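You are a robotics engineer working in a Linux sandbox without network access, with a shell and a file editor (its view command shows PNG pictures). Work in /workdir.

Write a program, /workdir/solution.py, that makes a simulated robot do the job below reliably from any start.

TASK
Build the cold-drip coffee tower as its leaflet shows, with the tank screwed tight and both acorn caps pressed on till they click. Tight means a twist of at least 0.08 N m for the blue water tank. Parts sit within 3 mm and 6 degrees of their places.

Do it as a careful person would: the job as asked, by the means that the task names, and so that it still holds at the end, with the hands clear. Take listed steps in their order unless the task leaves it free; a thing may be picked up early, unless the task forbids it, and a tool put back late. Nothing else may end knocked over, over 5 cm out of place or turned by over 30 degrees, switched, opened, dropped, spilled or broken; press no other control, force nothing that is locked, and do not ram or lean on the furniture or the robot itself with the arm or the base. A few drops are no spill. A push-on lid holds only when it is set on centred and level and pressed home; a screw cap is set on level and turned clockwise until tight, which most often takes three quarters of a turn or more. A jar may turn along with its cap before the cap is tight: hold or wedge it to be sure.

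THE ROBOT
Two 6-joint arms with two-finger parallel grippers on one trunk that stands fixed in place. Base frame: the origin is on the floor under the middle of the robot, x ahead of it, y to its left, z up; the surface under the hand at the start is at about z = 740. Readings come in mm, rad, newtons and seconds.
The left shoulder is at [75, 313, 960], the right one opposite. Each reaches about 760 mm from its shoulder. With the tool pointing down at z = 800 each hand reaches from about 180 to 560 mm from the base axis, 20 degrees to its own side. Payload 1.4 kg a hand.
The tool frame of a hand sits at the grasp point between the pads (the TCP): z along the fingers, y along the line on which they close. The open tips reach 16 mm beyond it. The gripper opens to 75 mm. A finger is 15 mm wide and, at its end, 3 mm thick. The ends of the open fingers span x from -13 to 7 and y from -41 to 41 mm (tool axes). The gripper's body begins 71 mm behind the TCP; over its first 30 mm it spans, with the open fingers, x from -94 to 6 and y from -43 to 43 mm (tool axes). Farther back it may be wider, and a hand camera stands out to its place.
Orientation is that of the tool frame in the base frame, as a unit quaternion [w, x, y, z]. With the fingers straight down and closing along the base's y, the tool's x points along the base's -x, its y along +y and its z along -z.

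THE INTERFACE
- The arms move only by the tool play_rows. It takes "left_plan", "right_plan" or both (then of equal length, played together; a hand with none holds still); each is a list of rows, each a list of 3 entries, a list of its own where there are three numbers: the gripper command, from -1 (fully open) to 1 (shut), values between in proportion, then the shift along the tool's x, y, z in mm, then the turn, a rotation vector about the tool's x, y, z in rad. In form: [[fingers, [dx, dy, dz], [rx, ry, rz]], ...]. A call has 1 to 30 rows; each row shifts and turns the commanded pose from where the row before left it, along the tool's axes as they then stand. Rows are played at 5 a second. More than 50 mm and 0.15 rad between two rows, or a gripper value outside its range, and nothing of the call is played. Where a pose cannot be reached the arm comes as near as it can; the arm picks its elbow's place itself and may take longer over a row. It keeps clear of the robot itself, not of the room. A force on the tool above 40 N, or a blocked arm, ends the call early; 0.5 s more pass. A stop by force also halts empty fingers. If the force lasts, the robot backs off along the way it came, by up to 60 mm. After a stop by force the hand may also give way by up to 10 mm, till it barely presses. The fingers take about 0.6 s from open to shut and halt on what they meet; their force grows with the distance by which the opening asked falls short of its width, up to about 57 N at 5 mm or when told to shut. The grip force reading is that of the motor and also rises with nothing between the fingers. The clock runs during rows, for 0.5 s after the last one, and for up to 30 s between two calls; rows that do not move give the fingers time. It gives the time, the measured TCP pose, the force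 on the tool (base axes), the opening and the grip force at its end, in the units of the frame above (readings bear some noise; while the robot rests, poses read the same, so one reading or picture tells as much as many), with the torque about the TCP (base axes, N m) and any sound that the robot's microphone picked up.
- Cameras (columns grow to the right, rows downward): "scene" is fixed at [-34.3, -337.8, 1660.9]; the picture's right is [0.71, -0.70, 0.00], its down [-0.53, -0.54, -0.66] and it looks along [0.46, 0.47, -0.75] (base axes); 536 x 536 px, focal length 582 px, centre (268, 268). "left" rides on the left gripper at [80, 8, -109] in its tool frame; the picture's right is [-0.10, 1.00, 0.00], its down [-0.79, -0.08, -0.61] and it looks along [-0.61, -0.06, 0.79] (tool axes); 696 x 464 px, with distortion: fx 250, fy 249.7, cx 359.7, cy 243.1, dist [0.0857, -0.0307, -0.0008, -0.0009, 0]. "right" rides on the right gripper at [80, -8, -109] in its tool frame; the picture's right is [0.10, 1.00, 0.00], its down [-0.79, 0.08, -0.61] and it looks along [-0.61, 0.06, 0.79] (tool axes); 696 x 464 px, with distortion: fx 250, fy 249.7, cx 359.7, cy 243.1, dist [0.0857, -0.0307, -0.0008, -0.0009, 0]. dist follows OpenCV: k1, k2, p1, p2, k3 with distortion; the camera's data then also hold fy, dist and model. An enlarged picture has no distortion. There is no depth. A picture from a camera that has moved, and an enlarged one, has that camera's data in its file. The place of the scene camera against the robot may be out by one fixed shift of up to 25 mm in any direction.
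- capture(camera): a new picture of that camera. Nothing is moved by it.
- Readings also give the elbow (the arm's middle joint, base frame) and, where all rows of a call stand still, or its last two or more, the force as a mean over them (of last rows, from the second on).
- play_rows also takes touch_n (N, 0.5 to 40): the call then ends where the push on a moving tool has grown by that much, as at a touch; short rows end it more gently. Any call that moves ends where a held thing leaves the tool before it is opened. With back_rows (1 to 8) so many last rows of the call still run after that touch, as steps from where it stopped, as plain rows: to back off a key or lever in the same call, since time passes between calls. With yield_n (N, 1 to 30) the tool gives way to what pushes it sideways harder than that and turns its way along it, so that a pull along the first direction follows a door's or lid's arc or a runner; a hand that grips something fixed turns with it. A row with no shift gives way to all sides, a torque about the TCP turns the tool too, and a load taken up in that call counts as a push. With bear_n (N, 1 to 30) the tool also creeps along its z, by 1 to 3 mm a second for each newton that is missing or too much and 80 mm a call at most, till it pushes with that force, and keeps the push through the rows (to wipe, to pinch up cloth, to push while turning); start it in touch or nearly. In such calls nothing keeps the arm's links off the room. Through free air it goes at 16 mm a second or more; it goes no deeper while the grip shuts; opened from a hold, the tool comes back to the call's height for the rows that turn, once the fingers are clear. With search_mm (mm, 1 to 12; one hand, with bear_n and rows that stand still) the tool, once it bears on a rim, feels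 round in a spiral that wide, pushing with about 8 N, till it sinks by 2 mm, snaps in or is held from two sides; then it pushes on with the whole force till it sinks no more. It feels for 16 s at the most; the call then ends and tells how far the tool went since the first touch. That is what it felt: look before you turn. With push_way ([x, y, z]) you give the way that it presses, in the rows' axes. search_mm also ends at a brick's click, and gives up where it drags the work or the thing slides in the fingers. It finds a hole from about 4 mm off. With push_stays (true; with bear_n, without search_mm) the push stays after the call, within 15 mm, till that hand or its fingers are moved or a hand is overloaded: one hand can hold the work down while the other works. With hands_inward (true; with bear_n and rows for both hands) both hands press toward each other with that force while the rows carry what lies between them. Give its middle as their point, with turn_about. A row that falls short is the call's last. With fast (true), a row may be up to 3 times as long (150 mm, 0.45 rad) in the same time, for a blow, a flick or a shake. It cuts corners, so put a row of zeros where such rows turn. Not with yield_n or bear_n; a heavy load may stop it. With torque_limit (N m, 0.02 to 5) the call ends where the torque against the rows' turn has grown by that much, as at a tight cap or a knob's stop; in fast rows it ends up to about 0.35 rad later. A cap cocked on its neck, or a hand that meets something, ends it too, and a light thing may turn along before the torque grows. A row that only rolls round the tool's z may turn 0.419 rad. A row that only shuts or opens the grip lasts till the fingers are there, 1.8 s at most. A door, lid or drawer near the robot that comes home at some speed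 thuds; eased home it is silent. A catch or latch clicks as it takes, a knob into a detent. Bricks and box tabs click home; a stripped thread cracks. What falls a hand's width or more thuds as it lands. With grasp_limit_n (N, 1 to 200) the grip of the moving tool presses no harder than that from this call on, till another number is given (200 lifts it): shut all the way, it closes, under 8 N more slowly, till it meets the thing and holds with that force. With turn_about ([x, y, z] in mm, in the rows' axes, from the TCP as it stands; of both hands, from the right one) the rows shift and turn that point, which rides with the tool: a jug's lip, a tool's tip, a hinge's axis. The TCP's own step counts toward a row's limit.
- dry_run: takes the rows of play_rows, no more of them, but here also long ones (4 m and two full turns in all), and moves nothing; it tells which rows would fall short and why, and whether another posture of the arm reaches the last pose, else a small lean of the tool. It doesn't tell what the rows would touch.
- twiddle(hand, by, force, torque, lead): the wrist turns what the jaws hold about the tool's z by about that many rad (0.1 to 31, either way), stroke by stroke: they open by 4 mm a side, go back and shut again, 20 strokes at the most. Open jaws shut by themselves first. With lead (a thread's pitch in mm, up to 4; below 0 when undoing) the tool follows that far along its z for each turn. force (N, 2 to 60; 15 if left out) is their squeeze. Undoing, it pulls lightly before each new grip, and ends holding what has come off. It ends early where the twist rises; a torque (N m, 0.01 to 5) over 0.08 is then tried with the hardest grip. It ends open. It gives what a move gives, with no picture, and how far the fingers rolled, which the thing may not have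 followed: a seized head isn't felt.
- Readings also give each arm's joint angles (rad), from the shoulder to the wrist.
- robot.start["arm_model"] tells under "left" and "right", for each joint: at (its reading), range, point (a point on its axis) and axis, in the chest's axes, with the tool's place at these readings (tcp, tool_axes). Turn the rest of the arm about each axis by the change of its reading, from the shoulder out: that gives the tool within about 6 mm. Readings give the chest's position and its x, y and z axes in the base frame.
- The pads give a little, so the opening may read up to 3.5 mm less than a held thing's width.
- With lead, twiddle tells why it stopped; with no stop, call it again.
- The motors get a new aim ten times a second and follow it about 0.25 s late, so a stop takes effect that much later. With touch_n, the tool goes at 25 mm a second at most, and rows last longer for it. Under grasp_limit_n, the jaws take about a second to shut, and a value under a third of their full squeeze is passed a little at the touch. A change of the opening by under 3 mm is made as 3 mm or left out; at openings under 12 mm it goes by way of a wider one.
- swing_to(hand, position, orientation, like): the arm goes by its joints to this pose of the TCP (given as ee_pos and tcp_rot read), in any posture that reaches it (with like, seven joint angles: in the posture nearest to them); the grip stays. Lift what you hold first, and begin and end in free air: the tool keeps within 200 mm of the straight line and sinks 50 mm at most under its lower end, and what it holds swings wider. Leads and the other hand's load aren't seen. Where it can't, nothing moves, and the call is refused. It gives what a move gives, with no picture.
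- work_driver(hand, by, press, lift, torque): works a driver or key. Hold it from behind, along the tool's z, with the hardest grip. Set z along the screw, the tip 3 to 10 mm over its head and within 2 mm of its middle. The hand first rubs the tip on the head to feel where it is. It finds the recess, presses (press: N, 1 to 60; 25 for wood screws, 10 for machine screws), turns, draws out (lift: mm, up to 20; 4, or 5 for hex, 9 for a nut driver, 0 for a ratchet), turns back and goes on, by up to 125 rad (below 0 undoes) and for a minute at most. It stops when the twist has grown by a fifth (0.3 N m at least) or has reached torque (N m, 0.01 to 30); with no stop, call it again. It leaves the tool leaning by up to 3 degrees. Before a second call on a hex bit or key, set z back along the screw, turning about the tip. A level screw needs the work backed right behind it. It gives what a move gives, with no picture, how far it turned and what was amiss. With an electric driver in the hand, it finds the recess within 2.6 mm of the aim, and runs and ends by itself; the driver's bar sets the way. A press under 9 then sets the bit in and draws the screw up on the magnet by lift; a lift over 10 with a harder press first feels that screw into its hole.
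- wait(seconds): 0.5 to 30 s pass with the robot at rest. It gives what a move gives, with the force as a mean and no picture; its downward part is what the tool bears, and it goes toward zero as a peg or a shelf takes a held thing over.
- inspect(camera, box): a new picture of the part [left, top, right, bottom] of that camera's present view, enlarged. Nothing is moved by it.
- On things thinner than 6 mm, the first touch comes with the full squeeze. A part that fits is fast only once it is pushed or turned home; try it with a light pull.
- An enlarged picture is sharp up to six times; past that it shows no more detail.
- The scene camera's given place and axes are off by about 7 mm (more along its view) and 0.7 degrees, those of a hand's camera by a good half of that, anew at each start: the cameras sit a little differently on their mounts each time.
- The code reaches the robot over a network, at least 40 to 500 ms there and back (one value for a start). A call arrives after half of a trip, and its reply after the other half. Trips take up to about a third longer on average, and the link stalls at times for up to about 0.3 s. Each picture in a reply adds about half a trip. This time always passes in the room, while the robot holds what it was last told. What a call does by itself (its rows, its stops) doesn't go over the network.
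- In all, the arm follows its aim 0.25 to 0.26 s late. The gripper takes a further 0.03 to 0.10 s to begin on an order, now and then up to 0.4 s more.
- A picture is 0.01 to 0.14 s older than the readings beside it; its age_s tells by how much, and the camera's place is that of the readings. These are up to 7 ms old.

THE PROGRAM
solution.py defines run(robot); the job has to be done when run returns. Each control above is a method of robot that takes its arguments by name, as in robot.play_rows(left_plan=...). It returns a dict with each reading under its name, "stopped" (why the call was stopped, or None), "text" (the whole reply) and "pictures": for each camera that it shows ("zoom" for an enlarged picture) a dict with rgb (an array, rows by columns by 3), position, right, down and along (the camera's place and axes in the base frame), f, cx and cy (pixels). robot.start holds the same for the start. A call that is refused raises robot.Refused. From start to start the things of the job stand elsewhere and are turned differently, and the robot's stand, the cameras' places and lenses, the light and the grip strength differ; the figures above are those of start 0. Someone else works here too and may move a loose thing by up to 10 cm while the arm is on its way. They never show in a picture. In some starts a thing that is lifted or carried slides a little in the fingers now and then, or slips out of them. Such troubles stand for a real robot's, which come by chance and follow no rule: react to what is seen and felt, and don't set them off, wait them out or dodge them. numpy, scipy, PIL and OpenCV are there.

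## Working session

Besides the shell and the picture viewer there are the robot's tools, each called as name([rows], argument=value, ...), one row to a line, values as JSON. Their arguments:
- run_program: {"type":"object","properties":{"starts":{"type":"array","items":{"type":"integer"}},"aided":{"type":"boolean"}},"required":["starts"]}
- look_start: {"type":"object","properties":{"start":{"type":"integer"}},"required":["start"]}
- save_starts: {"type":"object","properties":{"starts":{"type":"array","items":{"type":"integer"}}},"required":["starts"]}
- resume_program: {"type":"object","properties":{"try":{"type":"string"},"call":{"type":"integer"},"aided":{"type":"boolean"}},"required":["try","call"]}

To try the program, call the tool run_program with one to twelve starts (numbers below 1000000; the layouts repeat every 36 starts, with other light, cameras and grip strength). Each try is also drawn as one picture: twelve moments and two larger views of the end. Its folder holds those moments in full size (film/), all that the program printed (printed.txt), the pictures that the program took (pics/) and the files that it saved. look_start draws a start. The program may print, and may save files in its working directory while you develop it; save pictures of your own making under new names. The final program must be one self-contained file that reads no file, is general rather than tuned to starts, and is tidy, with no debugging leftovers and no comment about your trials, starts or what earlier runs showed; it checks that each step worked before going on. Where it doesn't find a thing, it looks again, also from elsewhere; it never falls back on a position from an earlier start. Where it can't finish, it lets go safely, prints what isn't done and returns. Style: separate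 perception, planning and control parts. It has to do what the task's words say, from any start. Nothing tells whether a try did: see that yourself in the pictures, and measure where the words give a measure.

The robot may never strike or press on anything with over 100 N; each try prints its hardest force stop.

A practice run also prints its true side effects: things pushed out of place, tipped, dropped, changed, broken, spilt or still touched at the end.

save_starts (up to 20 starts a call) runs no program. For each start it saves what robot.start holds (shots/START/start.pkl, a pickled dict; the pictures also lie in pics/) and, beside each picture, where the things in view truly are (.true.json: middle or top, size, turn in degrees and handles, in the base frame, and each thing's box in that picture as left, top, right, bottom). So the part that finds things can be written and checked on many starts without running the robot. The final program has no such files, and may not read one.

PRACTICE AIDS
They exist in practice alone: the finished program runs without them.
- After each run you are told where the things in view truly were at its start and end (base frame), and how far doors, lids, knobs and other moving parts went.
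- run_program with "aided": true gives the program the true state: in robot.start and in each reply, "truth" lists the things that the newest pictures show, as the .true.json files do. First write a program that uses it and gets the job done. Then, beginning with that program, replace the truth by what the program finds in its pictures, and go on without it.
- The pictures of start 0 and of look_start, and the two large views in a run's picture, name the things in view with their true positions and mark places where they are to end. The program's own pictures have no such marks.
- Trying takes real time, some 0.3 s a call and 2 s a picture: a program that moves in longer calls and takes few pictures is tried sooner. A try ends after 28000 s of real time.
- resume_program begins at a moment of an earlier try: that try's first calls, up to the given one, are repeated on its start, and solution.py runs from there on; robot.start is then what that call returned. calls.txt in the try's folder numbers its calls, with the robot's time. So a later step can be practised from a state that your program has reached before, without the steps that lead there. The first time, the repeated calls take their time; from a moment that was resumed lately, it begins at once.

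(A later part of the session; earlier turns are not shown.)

View /workdir/tmp/v.jpg

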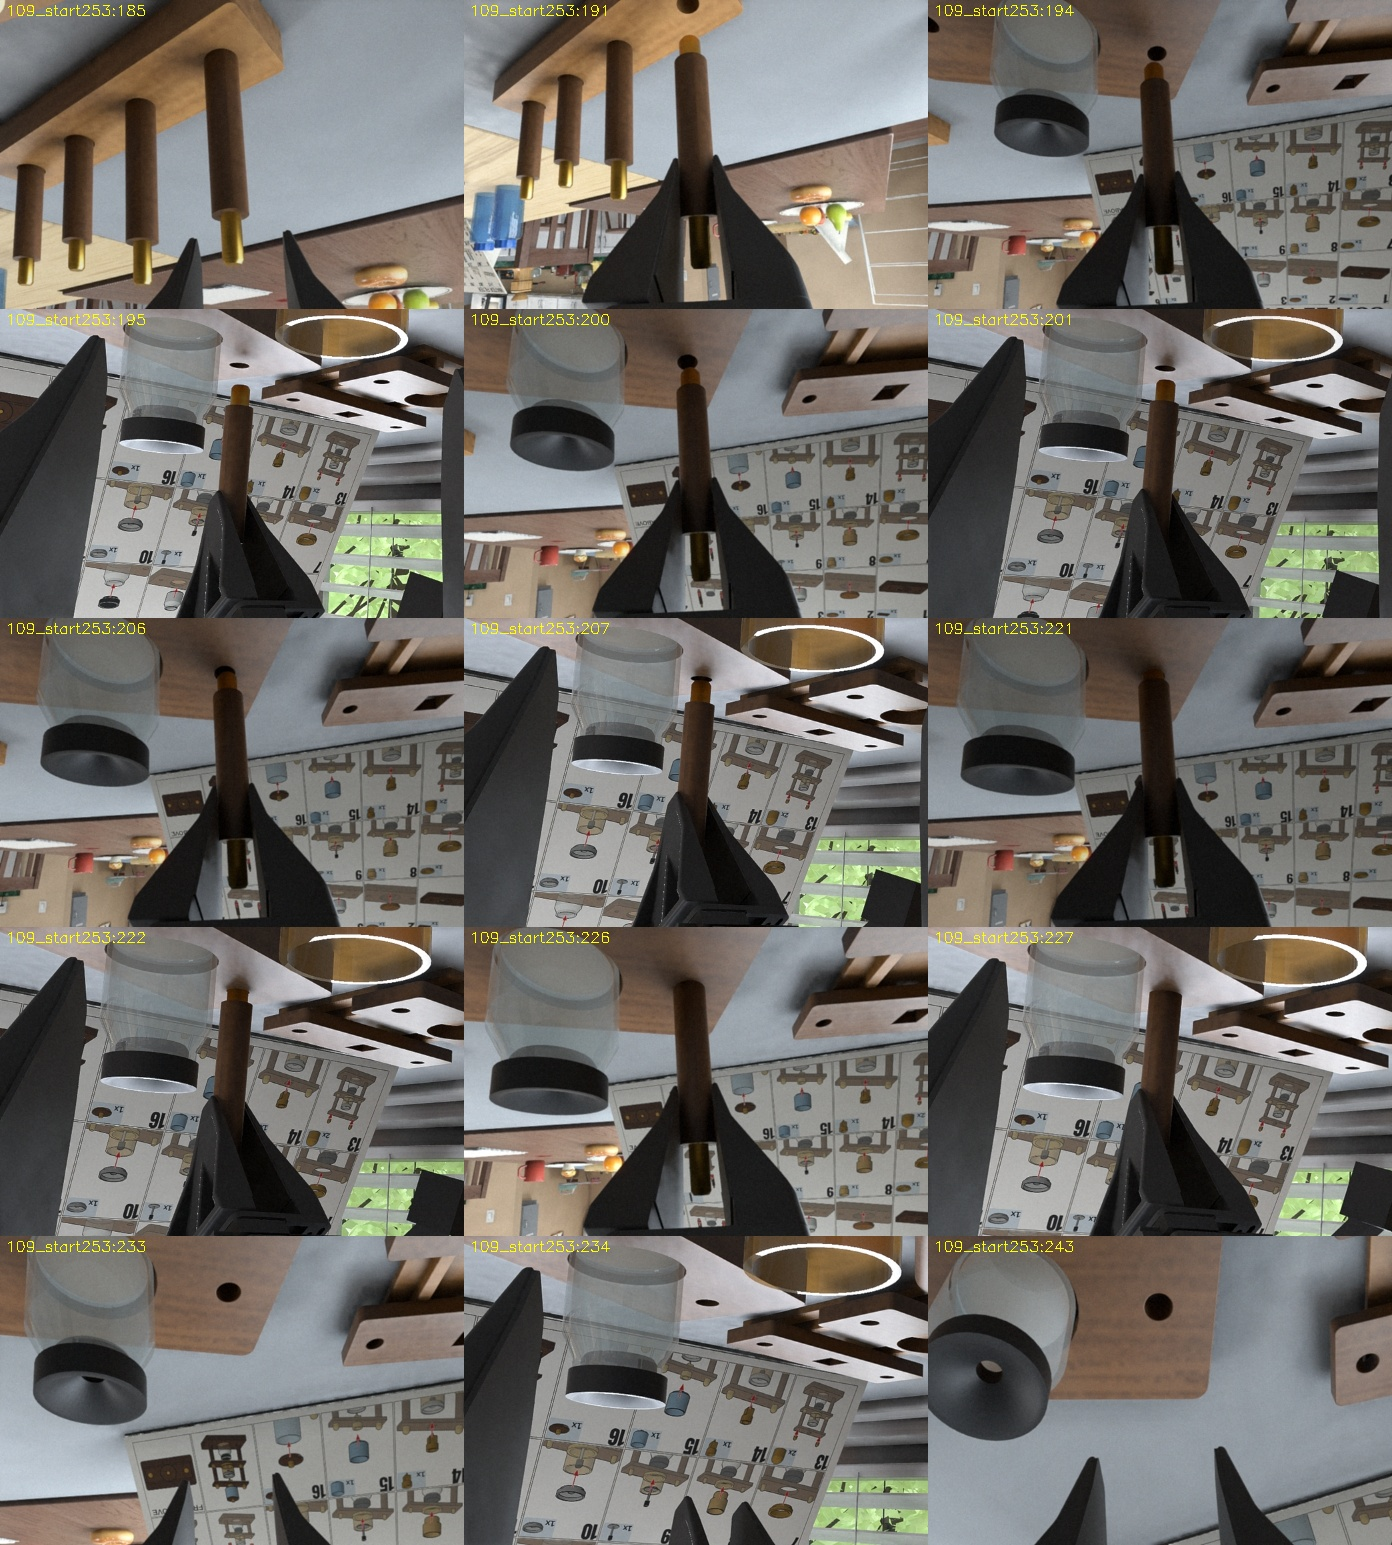

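```bash
cd /workdir && cat src/30* src/60*
```

```text
# ======================================================================================
# The kit and the hands
# ======================================================================================

POST_X = 64.0
PLAY = 0.6
VALVE_PLAY = 4 * DEG  # how far the valve's square turns either way in its hole
VALVE_LIFT = 32.0  # a lift that takes the square well clear of the hole
PITCH = 1.5  # of the tank's thread
JAW_GAP = 7.0
DOME_CENTRE = 11.3
DOME = [(8.45 * np.cos(angle), DOME_CENTRE + 8.45 * np.sin(angle)) for angle in np.arange(0, 90, 15) * DEG]
SHAPES = {
    "base": Plate(179, 99.5, 26, 7.7, [(-POST_X, 6.4, 16, False), (POST_X, 6.4, 16, False), (0, 28.3, 16, False)]),
    "round-hole shelf": Plate(159.5, 57.5, 10, 4.5,
                              [(-POST_X, 5.6, 10, False), (POST_X, 5.6, 10, False), (0, 24.5, 10, False)]),
    "square-hole shelf": Plate(159.5, 47.5, 10, 4.5,
                               [(-POST_X, 5.6, 10, False), (POST_X, 5.6, 10, False), (0, 9.5, 10, True)]),
    "rack": Plate(230, 52, 22, 4.4),
    "block": Plate(160, 55, 40, 4),
    "cork pad": Lathe([(0, 0), (25.9, 0), (27.4, 1.5), (27.4, 7.8), (26.2, 9), (0, 9)], [3]),
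    "carafe": Lathe([(0, 0), (24.8, 0), (27.25, 2.6), (27.25, 42), (21, 54), (21, 60), (18.2, 60), (18.2, 54),
                     (24.45, 41.3), (24.45, 4), (0, 4)], [5, 6], clear=True),
    "funnel": Lathe([(4.9, 0), (16, 0), (17.4, 1.4), (17.4, 8), (23, 8), (23, 20), (4.9, 8)], [5, 6]),
    "two-pin post": Lathe([(0, 0), (3.8, 0), (5, 1.2), (5, 14), (9, 14), (9, 98), (5, 98), (5, 120.8), (3.8, 122),
                           (0, 122)], [5, 7]),
    "collar": Lathe([(21.45, 0), (22.7, 0), (23.9, 1.2), (23.9, 7), (28, 7), (28, 15), (22.55, 15), (21.45, 11.5)],
                    [5, 6]),
    "cup": Lathe([(0, 0), (18.8, 0), (20.8, 2), (20.8, 24), (26, 24), (26, 60), (23.1, 60), (23.1, 27), (18, 27),
                  (18, 4), (0, 4)], [5, 6], clear=True),
    "filter": Lathe([(0, 0), (16.3, 0), (17.3, 1), (17.3, 3), (2.5, 3), (2.5, 36), (6, 36), (6, 49), (5, 50), (0, 50)],
                    [3, 7]),
    "dish": Lathe([(5.9, 0), (21.3, 0), (22.5, 1.3), (22.5, 6), (26, 6), (26, 15), (23.35, 15), (22.2, 8.8), (5.9, 7)],
                  [5, 6, 8]),
    "socket post": Lathe([(0, 0), (9, 0), (9, 86), (5, 86), (5, 103.8), (3.8, 105), (0, 105)], [2, 4]),
    "acorn cap": Lathe([(0, 0), (8.45, 0), *DOME, (0, 19.75)], [2]),
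    "valve": Keyed([(0, 0), (1.5, 0), (3.5, 9), (3.5, 31), (14, 31), (14, 46), (9.5, 46), (9.5, 33), (0, 33)],
                   [5, 6], 8.9, 11, 31),
    "tank": Lathe([(0, 0), (8, 0), (8, 11.5), (26.55, 11.5), (28.05, 14.5), (28.05, 60.7), (25.2, 60.7), (25.2, 14.5),
                   (0, 14.5)], [5, 6], clear=True),
    "lid": Lathe([(0, 0), (23.1, 0), (24.6, 1.5), (24.6, 6), (28, 6), (28, 10), (27, 11), (7, 11), (7, 22.5),
                  (5.5, 24), (0, 24)], [5, 8]),
}

RACKED = [("two-pin post", 90, 8), ("two-pin post", 30, 8), ("socket post", -30, 6), ("socket post", -90, 6)]
TRAY = [cuboid((-58, 58), (-80, 80), (0, 4)), cuboid((-47, -37), (-80, 80), (0, 12)), cuboid((37, 47), (-80, 80), (0, 12))]
CORK_STAND = Lathe([(0, 0), (25, 0), (25, 12), (0, 12)])


class Part(NamedTuple):
    host: str  # the part of the tower that takes it
    seat: float  # the height of its foot over its host's foot
    width: float  # what it measures between the jaws
    tips: tuple  # heights over its foot at which the fingertips may end, the best first
    squeeze: float
    period: float = 0.0  # the turn that brings it onto itself; 0 if it is round
    rim: float = -np.inf  # the height over its seated foot at which the fingertips would meet the tower
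    lead: float = 0.0  # how far it goes into its host before the fit gets close
    proud: float = 0.0  # how far it may stand above its seat till it is pressed or screwed home
    gap: float = JAW_GAP  # how far each open jaw stands off it
    swing: float = 0.0  # how far the hand has to turn it either way in its seat
    leans: tuple = (0, 0)  # for each height of the tips, by how many degrees the hand leans across it
    hover: float = 22.0  # how far over its host it is brought before it is measured

    @property
    def depth(self):
        """How far above its seat it is clear of its host."""
        return SHAPES[self.host].height - self.seat

    @property
    def entry(self):
        """How far above its seat it has to be centred."""
        return self.depth - self.lead


PARTS = {
    "cork pad": Part("base", 10, 54.8, (4.5,), 20, rim=16),
    "carafe": Part("base", 19, 54.5, (24,), 20),
    "funnel": Part("carafe", 52, 46, (10,), 20),
    "two-pin post": Part("base", 12, 18, (68, 76), 30),
    "round-hole shelf": Part("two-pin post", 98, 57.5, (-2, -5, -5, 2), 35, np.pi, leans=(0, 7, 13, 0)),
    "collar": Part("round-hole shelf", 3, 56, (9.5,), 25, rim=7),
    "cup": Part("collar", -9, 52, (40,), 20),
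    "filter": Part("cup", 4, 12, (39,), 20, lead=33, gap=4),
    "dish": Part("cup", 54, 52, (8,), 20, rim=6),
    "socket post": Part("two-pin post", 108, 18, (56, 64), 30),
    "square-hole shelf": Part("socket post", 86, 47.5, (-2, -5, -5, 2, -8, -9), 35, np.pi, leans=(0, 7, 13, 0, 15, 18.5),
                              hover=15),
    "acorn cap": Part("socket post", 96, 16.9, (4,), 55, rim=0, proud=1.5),
    "valve": Part("square-hole shelf", -21, 28, (34,), 30, np.pi / 2, rim=31, lead=9),
    "tank": Part("valve", 37.5, 56.1, (30,), 35, proud=4.5, swing=(np.pi / 2 + VALVE_PLAY) / 2),
    "lid": Part("tank", 54.7, 14, (13.5,), 25),
}
# The tilts in degrees at which parts come to rest when they have fallen over.
FALLEN = {"carafe": (90, 180), "funnel": (180, 90), "two-pin post": (90,), "collar": (180, 90), "cup": (90, 76.7, 180),
          "filter": (103.8,), "dish": (180,), "socket post": (90,), "acorn cap": (90,), "valve": (75.7, 90),
          "tank": (31.8, 90, 180)}
# Parts that tip onto their foot from some tilt, and how high they have to be let go for the hand's camera to clear the table.
TIPPING = {"funnel": (78 * DEG, 25), "collar": (78 * DEG, 25), "dish": (78 * DEG, 25), "filter": (22 * DEG, 4)}
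POSTS = ("two-pin post", "socket post")
PAIRED = (*POSTS, "acorn cap")
BURIED = ("cork pad", "filter")
# The leaflet's steps: each part, and the end of the tower that it goes to (0 for the middle).
BASE, TOP, VALVE, TANK = ("base", 0), ("square-hole shelf", 0), ("valve", 0), ("tank", 0)
STEPS = [(name, end) for name in PARTS for end in ((1, -1) if name in PAIRED else (0,))]


def resting_tilts(name):
    return np.array([0, *FALLEN.get(name, ())]) * DEG


def nearest_rest(name, tilt):
    return min(resting_tilts(name), key=lambda rest: abs(rest - tilt))


# A finger in tool axes, with y counted outward from its pad.
FINGER_END = [(7, 0, 16), (7, 3, 16), (-5, 0, 16), (-5, 3, 16), (-19, 0, 0), (-19, 5, 0),
              (7, 0, -11), (7, 7, -11), (-27, 0, -11), (-27, 7, -11)]
FINGER_ROOT = [(7, 0, -11), (7, 7, -11), (-27, 0, -11), (-27, 7, -11), (7, 23.5, -50), (-90, 23.5, -53), (-90, 4, -53),
               (7, 4.5, -66), (7, 23.5, -66), (-93, 4.5, -66), (-93, 23.5, -66)]
FINGERS = {side: [Convex(np.multiply(FINGER_END, [1, side, 1]), 5), Convex(np.multiply(FINGER_ROOT, [1, side, 1]), 11)]
           for side in (-1, 1)}
PALM = [cuboid((-94, 7), (-45, 45), (-92, -62)), cuboid((-76, -12), (-32, 32), (-200, -92), 20),
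        cuboid((-12, 80), (-12, 12), (-135, -117))]
LINKS = [cuboid((-45, 310), (-45, 45), (-45, 45), 45), cuboid((-35, 285), (-35, 35), (-35, 70), 30),
         cuboid((-35, 105), (-36, 36), (-40, 40), 25)]
PINCH = np.array([2.0, 0.0, 14.0])
CAMERA_CASE = cuboid((-21, 21), (-17, 17), (-28, -0.5))
# The edges that the left camera sees on its own open gripper; the right one is its mirror image.
GRIPPER_EDGES = [[(7, 40.7, 13.3), (7, 44.7, -9.6)], [(7, -40.6, 13.3), (7, -44.6, -9.6)],
                 [(7, 46.8, -15.3), (7, 60.1, -47.3)], [(7, -46.7, -15.3), (7, -60.1, -47.3)],
                 [(7, 8, -62.4), (7, 25, -62.4)], [(7, 34, -67.3), (7, 57, -67.3)], [(7, -44, -61), (7, -59, -61)]]


# ======================================================================================
# Control: the joints are springs with friction, so the command has to lead the wanted pose
# ======================================================================================

CLICKS, POP = {"snap", "click"}, "pop"  # what is heard when a cap goes home, and when it comes off


class Arm:
    """Moves one hand by rows, and keeps track of the joint angles that it is commanded to."""
    STIFFNESS = np.array([80.0, 80.0, 80.0, 10.0, 10.0, 10.0]) * 1000
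    FRICTION_LAG = np.array([4.0, 12.0, 7.0, 7.0, 4.0, 4.0]) / 1000
    BRISK, STEADY, GENTLE, CREEP = 36.0, 24.0, 12.0, 4.0  # mm a row
    GAIN = 0.45  # the share of a miss that one call corrects
    STRIDE = 2.5  # a step down
    STALL, STALL_IN_AIR = 11.0, 25.0  # how far the command may go down while the tool stands still
    MOST_LEAD = 24.0  # how far it may lie below the tool in all
    TURN_WEIGHT = 2.5  # what a turn of the tool counts against a turn of a joint
    MM_PER_RAD = 300.0
    MOST_ROWS = 30

    def __init__(self, robot, hand, hands, sounds):
        self.robot, self.hand, self.hands, self.sounds = robot, hand, hands, sounds
        self.command, self.jaws, self.in_step, self.trim = hand.joints, -1.0, True, np.zeros(6)

    def call(self, control, **arguments):
        try:
            reply = getattr(self.robot, control)(**arguments)
        except self.robot.Refused as refusal:
            raise Setback(f"the {self.hand.name} arm refused a move: {refusal}") from refusal
        for hand in self.hands:
            hand.read(reply)
        self.sounds.update(sound for sound in (*CLICKS, POP) if sound in str(reply.get("heard")))
        return reply

    def steps(self, route):
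        """The tool's steps, in its own axes, between sets of joint angles."""
        tools = [forward(self.hand.name, joints) for joints in route]
        return [inverse(first) @ last for first, last in zip(tools, tools[1:])]

    def play(self, commands, **options):
        """Plays a row for each set of joint angles; a call that ends early leaves the command where the arm is."""
        name, commands = self.hand.name, np.clip(commands, JOINT_LOW + 0.005, JOINT_HIGH - 0.005)
        for start in range(0, len(commands), self.MOST_ROWS):
            some = commands[start:start + self.MOST_ROWS]
            rows = [[self.jaws, step[:3, 3].tolist(), rotvec(step).tolist()] for step in self.steps([self.command, *some])]
            reply = self.call("play_rows", **{f"{name}_plan": rows}, **options)
            self.command = some[-1]
            if reply["stopped"] or "out of reach" in reply["text"]:
                self.command, self.in_step = self.hand.joints, False
                raise Setback(f"the {name} arm stopped: {reply['stopped'] or 'out of reach'}")

    def follow(self, route, pace):
        """Goes through sets of joint angles, easing in and out."""
        route = np.vstack([np.linspace(first, last, 8) for first, last in zip([self.command, *route], route)])
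        lengths = [max(norm(step[:3, 3]), self.MM_PER_RAD * norm(rotvec(step))) for step in self.steps(route)]
        marks = np.r_[0, np.cumsum(np.add(lengths, 1e-6))]
        count = int(marks[-1] / pace) + 3
        strides = np.minimum(np.minimum(np.arange(count), np.arange(count)[::-1]) + 1, 3)
        reached = np.cumsum(strides) / strides.sum() * marks[-1]
        self.play(np.array([np.interp(reached, marks, angles) for angles in route.T]).T)

    def regain_step(self):
        """Makes the command known again after a call has ended early; the hand has to be in free air."""
        if not self.in_step:
            tool = forward(self.hand.name, self.hand.joints)
            self.command, self.in_step = self.hand.joints, True
            self.call("swing_to", hand=self.hand.name, position=tool[:3, 3].tolist(),
                      orientation=np.roll(Rotation.from_matrix(tool[:3, :3]).as_quat(), 1).tolist(),
                      like=np.insert(self.hand.joints, 2, 0).tolist())

    def trace(self, tools, pace):
        """Goes through poses, leading each joint by its friction and by what it has lately fallen short."""
        route = np.array([self.hand.joints_for(tool)[0] for tool in tools])
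        self.follow(route + self.trim + self.FRICTION_LAG * np.tanh(np.gradient(route, axis=0) * len(route) / 0.005), pace)
        self.trim = self.trim + 0.15 * np.clip(route[-1] - self.hand.joints, -0.012, 0.012)

    def slide(self, tool, pace=GENTLE):
        """Goes in a straight line to a pose."""
        self.trace([blend(self.hand.pose, tool, share) for share in np.linspace(0, 1, 6)], pace)

    def retreat(self, tool):
        """Goes in a straight line toward a pose, as far as the arm reaches."""
        self.slide(self.hand.toward(self.hand.pose, tool))

    def correction(self, shift, point, tool):
        """A small change of the joints that shifts a point on the tool, while the tool turns toward a pose."""
        rows = np.vstack([self.hand.jacobian(point), self.TURN_WEIGHT * self.hand.joint_twists()[3:]])
        wanted = np.r_[shift, self.TURN_WEIGHT * self.GAIN * rotvec(tool @ inverse(self.hand.pose))]
        return np.linalg.solve(rows.T @ rows + np.eye(6), rows.T @ wanted)

    def nudge(self, shift, point, tool):
        self.play([self.command + self.correction(shift, point, tool)])

    def aim(self, tool, push, point):
        """The command that, but for friction, has the tool at a pose and pushing down at a point on it."""
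        joints = self.hand.joints_for(tool)[0]
        return joints - push * self.hand.at(joints).jacobian(point)[2] / self.STIFFNESS

    def advance(self, step, point, tool, pace):
        """Changes the command by a step, and by what keeps a point on the tool over where a pose has it."""
        self.follow([self.command + step + self.correction(self.GAIN * self.miss(tool, point) * LEVEL, point, tool)], pace)

    def bear(self, push, point, tool):
        """Pushes down harder by some newtons at a point on the tool, which is to keep a pose."""
        self.advance(self.aim(tool, push, point) - self.aim(tool, 0, point), point, tool, self.GENTLE)

    def turn(self, angle, push, point, tool):
        """Turns the tool on from a pose about the upright through the point at which it pushes; gives the new pose."""
        goal = turned(tool, angle * UP, apply(tool, point))
        self.advance(self.aim(goal, push, point) - self.aim(tool, push, point), point, tool, self.BRISK)
        return goal

    def miss(self, tool, point):
        """The way from a point on the tool to where a pose has it."""
        return apply(tool, point) - apply(self.hand.pose, point)

    def steer(self, tool, point, across, high, tries=14):
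        """Brings a point on the tool to where a pose has it, within tolerances across and in height."""
        self.slide(tool)
        for _ in range(tries):
            miss = self.miss(tool, point)
            if norm(miss[:2]) < across and abs(miss[2]) < high:
                return True
            self.nudge(miss * (0.6, 0.6, 0.9), point, tool)
        return False

    def lower(self, tool, point, mouth):
        """Lowers a point on the tool to where a pose has it, most closely on line at the height of a mouth.

        Where something holds it up, it stops and takes the push off again. Tells whether it got there.
        """
        lowest, behind = np.inf, 0.0
        for _ in range(50):
            miss, height = self.miss(tool, point), apply(self.hand.pose, point)[2] - mouth
            if miss[2] > -0.5:
                return True
            if height < lowest - 1.2:
                lowest, behind = height, 0.0
            lead = (apply(self.hand.pose, point) - apply(self.hand.at(self.command).pose, point))[2]
            if behind > (self.STALL if height < 2 else self.STALL_IN_AIR) or lead > self.MOST_LEAD:
                break
            stride = self.STRIDE * (norm(miss[:2]) < 0.9 + 0.3 * abs(height))
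            self.nudge(self.GAIN * miss * LEVEL - stride * UP, point, tool)
            behind += stride
        self.nudge(max(behind, lead - self.STALL) * UP, point, tool)
        return False

    def ease(self):
        """Takes all push and twist off the tool."""
        self.follow([self.hand.joints], self.GENTLE)

    def rise(self):
        """Lifts the tool a little by the shoulder alone, so that it can't dip on the way."""
        self.play([self.command - [0, 1.8 * self.FRICTION_LAG[1], 0, 0, 0, 0]])

    def twist(self):
        """The clockwise twist (N m) about the upright that the last joint puts out, its own friction included."""
        lead = self.command[5] - self.hand.joints[5]
        return -self.STIFFNESS[5] / 1000 * lead / self.hand.joint_twists()[5, 5]

    def grips(self, width):
        return -4.5 < self.hand.opening - width < 2.5 and self.hand.squeeze > 4

    def open(self, width):
        self.jaws = 1 - 2 * width / FULL_OPENING
        self.play([self.command], grasp_limit_n=200)

    def shut(self, squeeze):
        self.jaws = 1.0
        self.play([self.command] * 2, grasp_limit_n=squeeze)
```

```bash
cd /workdir && cat src/41* src/44*
```

```text
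def edge_field(image, floor):
    """For each pixel the doubled angle of its gradient, as a vector that nears length 1 above the floor."""
    smooth = cv2.GaussianBlur(image.astype(np.float32), (0, 0), 0.7)
    dx, dy = (cv2.Sobel(smooth, -1, x, 1 - x, scale=1 / 8) for x in (1, 0))
    xx, yy, xy = (cv2.transform(product, np.ones((1, 3))) for product in (dx * dx, dy * dy, dx * dy))
    power = xx + yy
    power += cv2.GaussianBlur(power, (0, 0), 2.5) + np.float32(floor ** 2)
    return cv2.merge([(xx - yy) / power, 2 * xy / power])


def doubled(normals):
    return np.c_[normals[:, 0] ** 2 - normals[:, 1] ** 2, 2 * normals[:, 0] * normals[:, 1]].astype(np.float32)


class Outline:
    """Points on those edges of a body that a view should show."""
    MOST_POINTS = 200
    FAINTEST = 1.5

    def __init__(self, view, body, solids):
        self.view, self.body = view, body
        frame, camera = body.pose, view.camera
        eye = apply(inverse(frame), camera[:3, 3])
        rows = body.shape.edges(eye, max(1.2, 3 * norm(eye) / view.focal))
        local = apply(inverse(camera) @ frame, rows[:, :3])
        pixels = local[:, :2] / np.maximum(local[:, 2:], 1e-3) * view.focal + view.centre
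        rows = rows[np.all((pixels > 5) & (pixels < view.size - 6), axis=1)]
        rows = rows[~hidden(apply(frame, rows[:, :3]), camera[:3, 3], solids)]
        self.rows = rows[np.linspace(0, len(rows) - 1, min(len(rows), self.MOST_POINTS)).astype(int)]
        self.tolerance = np.hypot(0.6, 0.2 * view.focal / np.median(norm(local)))

    def project(self, free=()):
        """Pixels and normals of the points, and how the pixels move with the deviations of the free bodies."""
        frame, camera = self.body.pose, inverse(self.view.camera)
        points = apply(frame, self.rows[:, :3])
        local = apply(camera, points)
        slopes = local[:, :2] / local[:, 2:]
        by_shift = (camera[:2, :3] - slopes[..., None] * camera[2, :3]) * self.view.focal / local[:, 2:, None]
        tangents = unit(np.einsum("nij,nj->ni", by_shift, self.rows[:, 3:] @ frame[:3, :3].T))
        twists = np.zeros((6, len(free), 6))
        for index, body in enumerate(free):
            sign = (body in self.body.lineage()) - (body is self.view.hand)
            if sign:
                twists[:, index] = sign * body.twists()
        moves = np.concatenate([by_shift, np.cross(points[:, None], by_shift)], axis=2) @ twists.reshape(6, -1)
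        return slopes * self.view.focal + self.view.centre, tangents[:, ::-1] * [-1, 1], moves

    def offsets(self, pixels, normals, reach):
        """How far (px) along each normal the likeliest edge lies in the picture; infinite where none does."""
        along = np.arange(-int(reach) - 4, int(reach) + 5)
        spots = (pixels[:, None, None] + along[:, None] * normals[:, None, None]
                 + np.arange(-2, 3)[:, None, None] * (normals[:, ::-1] * [1, -1])[:, None, None])
        strips = cv2.remap(self.view.image, spots.reshape(len(pixels), -1, 2).astype(np.float32), None, cv2.INTER_LINEAR,
                           borderMode=cv2.BORDER_REPLICATE).reshape(len(pixels), 5, -1, 3).astype(np.float32)
        strips = (strips[:, :, :-2] + 2 * strips[:, :, 1:-1] + strips[:, :, 2:]) / 4
        profile = strips.mean(axis=1)
        slope = norm(profile[:, 2:] - profile[:, :-2]) / 2
        askew = norm(strips[:, 4] + strips[:, 3] - strips[:, 1] - strips[:, 0])[:, 2:-2] / 6
        before, peak, after, along = slope[:, :-2], slope[:, 1:-1], slope[:, 2:], along[3:-3]
        is_edge = (peak > before) & (peak >= after) & (peak > self.FAINTEST) & (peak > 1.7 * askew)
        merit = is_edge * peak ** 0.7 * np.exp(-1.5 * (along / reach) ** 2)
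        exact = along + (before - after) / 2 / np.minimum(before - 2 * peak + after, -1e-6)
        return np.take_along_axis(np.where(is_edge, exact, np.inf), merit.argmax(axis=1)[:, None], axis=1)[:, 0]

    def matches(self):
        """For each point, whether the picture has an edge there."""
        return np.abs(self.offsets(*self.project()[:2], 3 * self.tolerance)) < 1.2 * self.tolerance


class Fit:
    """Moves the free bodies, within their spreads, till the outlines lie on the pictures' edges."""
    FEWEST_POINTS = 8
    SURE = 0.55

    def __init__(self, free):
        self.free, self.outlines = free, []
        self.information = np.eye(6 * len(free))

    def nudge(self, step):
        for body, part in zip(self.free, step.reshape(-1, 6)):
            body.deviation = body.deviation + part

    def state(self):
        return self.outlines, [(body.spread, body.deviation) for body in self.free]

    def restore(self, state):
        self.outlines = state[0]
        for body, (spread, deviation) in zip(self.free, state[1]):
            body.spread, body.deviation = spread, deviation

    def add(self, views, bodies, solids, search=False):
        outlines = [Outline(view, body, solids) for view in views for body in bodies]
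        outlines = [outline for outline in outlines if len(outline.rows) >= self.FEWEST_POINTS]
        self.outlines = self.outlines + outlines
        if outlines and search:
            self.search(outlines)
            self.refine((4, 3, 2))

    def search(self, outlines):
        """Tries a grid over the four ways in which some outlines are least sure, and takes the best."""
        views = list(dict.fromkeys(outline.view for outline in outlines))
        field = np.hstack([edge_field(view.image, 2 * Outline.FAINTEST) for view in views])
        pixels, normals, moves = map(np.concatenate, zip(*(outline.project(self.free) for outline in outlines)))
        pixels[:, 0] += np.concatenate([[views.index(outline.view) * outline.view.size[0]] * len(outline.rows)
                                        for outline in outlines])
        few = slice(None, None, 1 + len(pixels) // 220)
        pixels, normals, moves = pixels[few], doubled(normals[few]), moves[few]
        root = np.linalg.cholesky(np.linalg.inv(self.information))
        _, sizes, ways = np.linalg.svd((moves @ root).reshape(2 * len(pixels), -1), full_matrices=False)
        sizes, ways = sizes[:4] / np.sqrt(len(pixels)) + 1e-6, ways[:4] @ root.T
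        pitch = next(pitch for pitch in 2.5 * 1.2 ** np.arange(60) if np.prod(2 * (3 * sizes // pitch) + 1) < 5000)
        centres, spans = np.zeros((1, 4)), 3 * sizes
        while pitch > 1.2:
            steps = [np.arange(-(span // pitch), span // pitch + 1) * pitch for span in spans]
            tries = (centres[:, None] + np.stack(np.meshgrid(*steps), axis=-1).reshape(-1, 4) / sizes).reshape(-1, 4)
            spots = pixels + (tries @ (moves @ ways.T).reshape(-1, 4).T).reshape(len(tries), -1, 2)
            found = cv2.remap(cv2.GaussianBlur(field, (0, 0), 0.45 * pitch), spots.astype(np.float32), None, cv2.INTER_LINEAR)
            merit = found.reshape(len(tries), -1) @ normals.ravel() * np.exp(-norm(tries) ** 2 / 40)
            centres, spans, pitch = tries[np.argsort(-merit)[:60]], np.minimum(spans, pitch / 2), pitch / 2
        self.nudge(centres[0] @ ways)

    def search_wider(self, body, views, screens):
        """Seeks a poorly fitted body, with all that rests on it, over a wider range; keeps a clearly better fit."""
        group = list(dict.fromkeys(outline.body for outline in self.outlines if body in outline.body.lineage()))
        support = self.support(*group)
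        if support < self.SURE and self.count(*group) >= 4 * self.FEWEST_POINTS:
            before = self.state()
            self.outlines = [outline for outline in self.outlines if outline.body not in group]
            body.spread = 4 * body.spread
            for member in [body, *group]:
                member.deviation = np.zeros(6)
            self.refine((2,))
            others, information = self.outlines, self.information
            for narrowing in (1, 4):
                self.outlines, self.information = others, narrowing * information
                self.add(views, group, screens(), search=True)
            self.redraw(views, group, screens())
            if self.support(*group) < max(support + 0.1, 0.8 * self.SURE):
                self.restore(before)

    def seek(self, views, groups, screens):
        """Fits groups of bodies, each sought as one; the first group places the cameras, one after the other."""
        bodies = sum(groups, [])
        self.information = np.eye(len(self.information))
        for view in views:
            self.add([view], groups[0], screens(), search=True)
        for group in groups[1:]:
            self.add(views, group, screens(), search=True)
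        self.redraw(views, bodies, screens())
        for body in bodies:
            self.search_wider(body, views, screens)

    def redraw(self, views, bodies, solids):
        """Works out anew which edges the bodies show where they now are, and fits again."""
        self.outlines = [outline for outline in self.outlines if outline.body not in bodies]
        self.add(views, bodies, solids)
        self.refine((4, 3, 2, 2))

    def refine(self, reaches):
        for reach in reaches:
            self.information = np.eye(len(self.information))
            pull = -np.concatenate([body.deviation for body in self.free])
            for outline in self.outlines:
                pixels, normals, moves = outline.project(self.free)
                misses = outline.offsets(pixels, normals, reach * outline.tolerance) / outline.tolerance
                found = np.isfinite(misses)
                rows, misses = np.einsum("ni,nij->nj", normals, moves)[found] / outline.tolerance, misses[found]
                weights = min(1.0, 40 / len(pixels)) / (1 + (2.5 * misses / reach) ** 2)
                self.information += rows.T @ (rows * weights[:, None])
                pull += rows.T @ (misses * weights)
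            self.nudge(np.linalg.solve(self.information, pull))

    def count(self, *bodies):
        return sum(len(outline.rows) for outline in self.outlines if outline.body in bodies)

    def support(self, *bodies, view=None):
        """The share of the bodies' edge points that the pictures, or one of them, bear out; few points count for less."""
        matches = [outline.matches() for outline in self.outlines if outline.body in bodies and view in (None, outline.view)]
        return sum(map(np.sum, matches)) / (sum(map(len, matches)) + self.FEWEST_POINTS)


class Setback(Exception):
    """A step didn't come out as planned."""


class Lost(Setback):
    """A thing isn't where it was taken to be."""

    def __init__(self, thing):
        super().__init__(f"the {thing.name} isn't where it should be")
        self.thing = thing


class Scene:
    """What is known of the table: the things of the kit, the tower so far and the fixed surroundings."""
    # For each thing: the height over the table at which it is first looked for, and the support that proves it.
    # The plain cork pad comes last, when the round things that could pass for it have claimed their places.
    FINDABLE = {"base": (0, 0.5), "round-hole shelf": (12, 0.55), "square-hole shelf": (12, 0.6), "rack": (0, 0.45),
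                "block": (0, 0.42), "carafe": (0, 0.35), "funnel": (0, 0.45), "collar": (0, 0.45), "cup": (0, 0.32),
                "filter": (0, 0.35), "dish": (0, 0.4), "valve": (9, 0.4), "tank": (30, 0.35), "lid": (0, 0.42),
                "acorn cap": (0, 0.42), "two-pin post": (0, 0.55), "socket post": (0, 0.55), "cork pad": (12, 0.3)}
    WALL_Y = 700.0

    def __init__(self, hands):
        self.hands, self.things, self.tower, self.tray = hands, [], {}, None
        self.lost = set()  # the kinds of things that have gone astray
        self.setbacks = []  # the hands and their joints at the setbacks of the step in hand
        self.fixtures = [(cuboid((200, 1200), (-900, 900), (600, TABLE_Z), 500), np.eye(4)),
                         (cuboid((-500, 1200), (self.WALL_Y, 900), (0, 2000), 500), np.eye(4))]

    def named(self, name):
        return [thing for thing in self.things if thing.name == name]

    def loose(self, name):
        return [thing for thing in self.named(name) if thing not in self.tower.values()]

    def held_by(self, hand):
        """The thing in a hand's jaws, then what hangs on that."""
        return sorted((thing for thing in self.things if hand in thing.lineage()), key=lambda thing: len(thing.lineage()))

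    def screens(self):
        """All that a camera can't see through."""
        solids = [(thing.shape, thing.pose) for thing in self.things if not thing.shape.clear]
        return solids + [solid for hand in self.hands.values() for solid in hand.solids()]

    def stand(self, thing, frame, doubt=2.0):
        """Notes that a thing stands or lies by itself at a pose."""
        thing.lay(frame, doubt)
        if thing not in self.things:
            self.things.append(thing)

    def forget(self, thing):
        """Gives up a thing; with a post also those in the rack, since that may have moved."""
        racked = [post for name in POSTS for post in self.loose(name) if thing.name in POSTS and not post.parent]
        self.things = [other for other in self.things if other not in (thing, *racked)]
        self.tower = {step: part for step, part in self.tower.items() if part is not thing}
        self.lost.add(thing.name)

    def seat(self, name, end):
        """Where a part belongs, and the part of the tower that takes it."""
        part = PARTS[name]
        hosts = [(host, at) for (kind, at), host in self.tower.items() if kind == part.host and at * end >= 0]
        mouths = [apply(host.pose, (0 if at else end * POST_X, 0, part.seat + part.entry)) for host, at in hosts]
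        along = mouths[0] - mouths[1] if len(hosts) == 2 else hosts[0][0].pose[:3, 0]
        return pose(np.mean(mouths, axis=0) - part.entry * UP, np.arctan2(along[1], along[0]) * UP), hosts[0][0]

    def straighten(self):
        """Expects the tower to stand plumb where its base was last seen, with each free part within the play of its seat."""
        for step, thing in self.tower.items():
            if step == BASE:
                self.stand(thing, shifted(thing.pose, (TABLE_Z - thing.position[2]) * UP))
            elif not isinstance(thing.lineage()[-1], Hand):
                (seat, host), part = self.seat(*step), PARTS[thing.name]
                spread = (PLAY, PLAY, 1.0 if part.proud else 0.4, 0.5, 0.5, 0.7 * bool(part.period))
                thing.settle(shifted(seat, np.clip(self.height(thing, step), 0, part.proud) * UP), spread, host)

    def height(self, thing, step):
        """How far a thing is above the seat of a step."""
        return thing.position[2] - self.seat(*step)[0][2, 3]

    def install(self, thing, step):
        """Notes that a thing sits in the seat of a step."""
        self.stand(thing, thing.pose)
        self.tower[step] = thing
        self.straighten()

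    def hang_valve(self, thread_left):
        """Notes that the valve, turned clockwise by its play, is about to go up with the tank."""
        valve, tank, drop = self.tower[VALVE], self.tower[TANK], PARTS["tank"].seat + thread_left
        turn = yaw_of(self.seat(*VALVE)[0]) - VALVE_PLAY - yaw_of(tank.pose)
        valve.settle(tank.pose @ pose(-drop * UP, turn * UP), (0.15, 0.15, 0.4, 0.3, 0.3, 3), tank)

    def place_camera(self, view):
        """Finds the play of a view's arm from the known things in it."""
        screens = [(thing.shape, thing.pose) for thing in self.things if not thing.shape.clear]
        Fit([view.hand]).add([view], self.things, screens + view.hand.solids(), search=True)

    def examine(self, views, name, frame, doubt):
        """Fits a resting thing near a pose to the views; gives its support and its pose."""
        body = Body(name, SHAPES[name])
        body.lay(frame, doubt)
        others = [thing for thing in self.things if thing.name != name or norm(thing.position - body.position) > 10]
        screens = [(thing.shape, thing.pose) for thing in [body, *others] if not thing.shape.clear]
        fit = Fit([body])
        for view in views:
            fit.add([view], [body], view.hand.solids() + screens)
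        fit.refine((4, 3, 2))
        support = fit.support(body)
        body.deviation[2] = 0
        return support, body.pose

    def sightings(self, finder, name, tilts, floor, rigour):
        """The poses in which the finder's views show a thing of a kind at a height over the table, the surest first."""
        solids, frames = self.fixtures + [(thing.shape, thing.pose) for thing in self.things], []
        for tilt in tilts:
            proposals = finder.propose(SHAPES[name], tilt, TABLE_Z + floor, solids)
            count = 8 if tilt or rigour < 1 or name == "acorn cap" else 4
            frames += itertools.islice((frame for frame in proposals if self.is_vacant(name, frame)), count)
        found = sorted((self.examine(finder.views, name, frame, 3) for frame in frames), key=lambda option: -option[0])
        return [frame for support, frame in found if support > rigour * self.FINDABLE[name][1]]

    def posts_in_rack(self, views, name):
        """The poses of the racked posts of a kind; two of a kind share an end, the one that the views bear out."""
        options = [(0, [])]
        for rack, way in itertools.product(self.named("rack"), (1, -1)):
            posts = [(kind, *self.examine(views, kind, rack.pose @ pose((way * along, 0, foot)), 1.5))
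                     for kind, along, foot in RACKED]
            options.append((sum(support for _, support, _ in posts),
                            [frame for kind, support, frame in posts if kind == name and support > 0.4]))
        return max(options, key=lambda option: option[0])[1]

    def missing(self):
        return [name for name in self.FINDABLE if len(self.named(name)) < 1 + (name in PAIRED)]

    def is_vacant(self, name, frame):
        """Whether no other thing stands where one of a kind is taken to be; the base may stand under its tower."""
        others = [thing for thing in self.things if thing.name != name or name in PAIRED]
        return name == "base" or all(norm((frame[:3, 3] - thing.position) * LEVEL) > 14 for thing in others)

    def rests(self, name):
        """The tilts and the height over the table at which to look for a thing; a lost one may lie anyhow, also on the base."""
        rests = [([0], floor) for floor in sorted({self.FINDABLE[name][0], 0}, reverse=True)]
        return rests + [(resting_tilts(name), floor) for floor in (0, SHAPES["base"].height) if name in self.lost]

    def admit(self, name, frames):
        """Adds things of a kind at those poses that are vacant, for as long as any is missing."""
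        for frame in frames:
            if name in self.missing() and self.is_vacant(name, frame):
                self.stand(Body(name, SHAPES[name]), frame)

    def take_stock(self, views, rigour=1.0):
        """Looks in the views for the holders and all that is missing of the kit, asking for a share of the usual proof."""
        finder = Finder(views, (250, -340), (850, 730))
        for holder in self.named("rack") + self.named("block"):
            self.stand(holder, [*self.sightings(finder, holder.name, [0], 0, 1.0), holder.pose][0])
        for name in self.missing():
            self.admit(name, self.posts_in_rack(views, name) if name in POSTS else [])
            for tilts, floor in self.rests(name):
                self.admit(name, self.sightings(finder, name, tilts, floor, rigour) if name in self.missing() else [])
        for valve, block in itertools.product(self.loose("valve"), self.named("block")):
            if not valve.parent and not valve.fallen:  # its square is hidden in the block, and turned as that is
                self.stand(valve, pose(valve.position, block.pose[:3, :3]))

    def add_holders(self):
        """Adds what the cork and the shelves lie on."""
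        cork, lower, upper = (self.named(name)[0] for name in ("cork pad", "round-hole shelf", "square-hole shelf"))
        self.tray = pose([*(lower.position + upper.position)[:2] / 2, TABLE_Z], lower.pose[:3, :3])
        self.fixtures += [(piece, self.tray) for piece in TRAY] + [(CORK_STAND, pose([*cork.position[:2], TABLE_Z]))]

    def found_tower(self):
        """Makes the base the tower's first part, with its end 1 to the left."""
        base = self.named("base")[0]
        self.stand(base, pose(base.position, yaw_of(base.pose) % np.pi * UP))
        self.tower = {BASE: base, **self.tower}
        self.straighten()

    def add_leaflet(self, spots):
        """Adds the leaflet as a slab: the leaning plane that holds the most spots of texture behind the kit."""
        spots = spots[np.all((spots > (600, -60, TABLE_Z + 30)) & (spots < (1050, self.WALL_Y - 40, 1050)), axis=1)]
        triples = spots[np.random.default_rng(0).integers(len(spots), size=(500, 3))]
        normals = unit(np.cross(triples[:, 1] - triples[:, 0], triples[:, 2] - triples[:, 0]))
        on_plane = np.abs(np.einsum("nmi,ni->nm", spots - triples[:, :1], normals)) < 5
        spots = spots[on_plane[np.argmax(on_plane.sum(axis=1) * (np.abs(normals[:, 0]) > 0.6))]]
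        normal = np.linalg.svd(spots - spots.mean(axis=0), full_matrices=False)[2][2]
        normal *= np.sign(normal[0])
        level = unit(np.cross(UP, normal))
        frame = pose(spots.mean(axis=0), np.c_[normal, level, np.cross(normal, level)])
        low, high = np.percentile(apply(inverse(frame), spots), (0.5, 99.5), axis=0)
        self.fixtures.append((cuboid((0, 60), (low[1] - 40, high[1] + 40), (-300, high[2] + 60), 500), frame))


class Eyes:
    """Takes pictures with the hand cameras and brings the scene into line with them."""

    def __init__(self, robot, scene):
        self.robot, self.scene = robot, scene

    def view(self, hand, box):
        return View(self.robot.inspect(camera=hand.name, box=box)["pictures"]["zoom"], hand)

    def close_up(self, hand, points):
        """An enlarged view that takes in the points."""
        lens = self.robot.start["pictures"][hand.name]
        size = np.array(lens["rgb"].shape[1::-1])
        local = apply(inverse(hand.pose @ hand.mount), points)
        pixels = local[:, :2] / np.maximum(local[:, 2:], 20) * lens["f"] + (lens["cx"], lens["cy"])
        margin = 22 * lens["f"] / np.median(norm(local))
        half = size / 2 * np.clip(np.max((np.ptp(pixels, axis=0) + 2 * margin) / size), 1 / 5.5, 1)
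        centre = np.clip((pixels.min(axis=0) + pixels.max(axis=0)) / 2, half, size - half)
        return self.view(hand, np.rint([*(centre - half), *(centre + half)]).astype(int).tolist())

    def look(self, hands, points, groups):
        """Fits groups of bodies to close-ups of the points, beginning with the camera that gives the better fit."""
        views = [self.close_up(hand, points) for hand in hands]
        fit = Fit(list(dict.fromkeys([*hands, *(link for group in groups for body in group for link in body.lineage())])))
        before, results = fit.state(), []
        for order in itertools.permutations(views[::-1]):
            fit.restore(before)
            fit.seek(order, groups, self.scene.screens)
            supports = [fit.support(*group, view=view) for group in groups for view in views]
            results.append((sum(supports), fit.state()))
            if min(supports) > 0.7:
                break
        fit.restore(max(results, key=lambda result: result[0])[1])
        return fit
```

```bash
cd /workdir && grep -n -E "inspect|wait" runs/109_start253/calls.txt | awk '{printf "%s:%s ", $1,substr($4,1,1)}' | sed 's/[0-9]*:\([0-9]*:\)/\1/g' | cut -c400-2500; echo; echo; grep -E "inspect|wait" runs/109_start248/calls.txt | awk '$1>520 && $1<960{printf "%s:%s ", $1,substr($4,1,1)}'
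```

```text
171:i 174:i 175:i 181:i 182:i 185:i 191:i 194:i 195:i 200:i 201:i 206:i 207:i 221:i 222:i 226:i 227:i 233:i 234:i 235:w 238:w 243:i 244:i 245:w 247:w 251:i 253:i 255:i 257:i 259:i 261:i 263:i 265:i 267:i 269:i 271:i 273:i 276:i 278:i 280:i 282:i 284:i 286:i 288:i 290:i 292:i 294:i 296:i 298:i 301:i 307:i 310:i 311:i 316:i 317:i 323:i 324:i 336:i 337:i 341:i 342:i 348:i 349:i 352:i 356:i 358:i 367:i 369:i 371:i 373:i 375:i 377:i 379:i 381:i 383:i 385:i 387:i 389:i 392:i 394:i 396:i 398:i 400:i 402:i 404:i 406:i 408:i 410:i 412:i 414:i 417:i 419:i 421:i 423:i 425:i 427:i 429:i 431:i 433:i 435:i 437:i 440:i 442:i 444:i 446:i 448:i 450:i 452:i 454:i 456:i 458:i 460:i 463:i 464:w 466:w 469:i 471:i 473:i 475:i 477:i 479:i 481:i 483:i 485:i 487:i 489:i 491:i 494:i 496:i 498:i 500:i 502:i 504:i 506:i 508:i 510:i 512:i 514:i 516:i 519:i 521:i 523:i 525:i 527:i 529:i 531:i 533:i 535:i 537:i 539:i 542:i 544:i 546:i 548:i 550:i 552:i 554:i 556:i 558:i 560:i 562:i 565:i 576:w 578:w 581:i 583:i 585:i 587:i 589:i 591:i 593:i 595:i 597:i 599:i 601:i 603:i 606:i 608:i 610:i 612:i 614:i 616:i 618:i 620:i 622:i 624:i 626:i 628:i 631:i 633:i 635:i 637:i 639:i 641:i 643:i 645:i 647:i 649:i 651:i 654:i 656:i 658:i 660:i 662:i 664:i 666:i 668:i 670:i 672:i 674:i 677:i 678:w 680:w 683:i 685:i 687:i 689:i 691:i 693:i 695:i 697:i 699:i 701:i 703:i 705:i 708:i 710:i 712:i 714:i 716:i 718:i 720:i 722:i 724:i 726:i 728:i 730:i 733:i 735:i 737:i 739:i 741:i 743:i 745:i 747:i 749:i 751:i 753:i 756:i 758:i 760:i 762:i 764:i 766:i 768:i 770:i 772:i 774:i 776:i 779:i 780:w 782:w 785:i 787:i 789:i 791:i 793:i 795:i 797:i 799:i 801:i 803:i 805:i 807:i 810:i 812:i 814:i 816:i 818:i 820:i 822:i 824:i 826:i 828:i 830:i 832:i 835:i 837:i 839:i 841:i 843:i 845:i 847:i 849:i 851:i 853:i 855:i 858:i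 860:i 862:i 864:i 866:i 868:i 870:i 872:i 874:i 876:i 878:i 879:w 881:w 


521:i 522:i 526:i 527:i 533:i 534:i 537:i 542:i 545:i 546:i 551:i 552:i 556:i 557:i 573:i 574:i 576:i 577:i 578:i 579:i 610:i 611:i 613:i 614:i 621:i 622:i 625:i 626:i 645:i 646:i 648:i 649:i 657:i 658:i 660:i 661:i 674:i 675:i 677:i 678:i 679:i 680:i 697:i 698:i 700:i 701:i 707:i 708:i 730:i 731:i 733:i 734:i 735:w 737:w 742:i 743:i 746:i 747:i 765:i 766:i 768:i 769:i 770:i 771:i 796:i 797:i 799:i 800:i 805:i 806:i 809:i 810:i 833:i 834:i 836:i 837:i 842:i 843:i 872:i 873:i 875:i 876:i 877:i 878:i 910:i 911:i 913:i 914:i 919:i 920:i 922:i 923:i 944:i 945:i 947:i 948:i 949:w 951:w 956:i 957:i 
```

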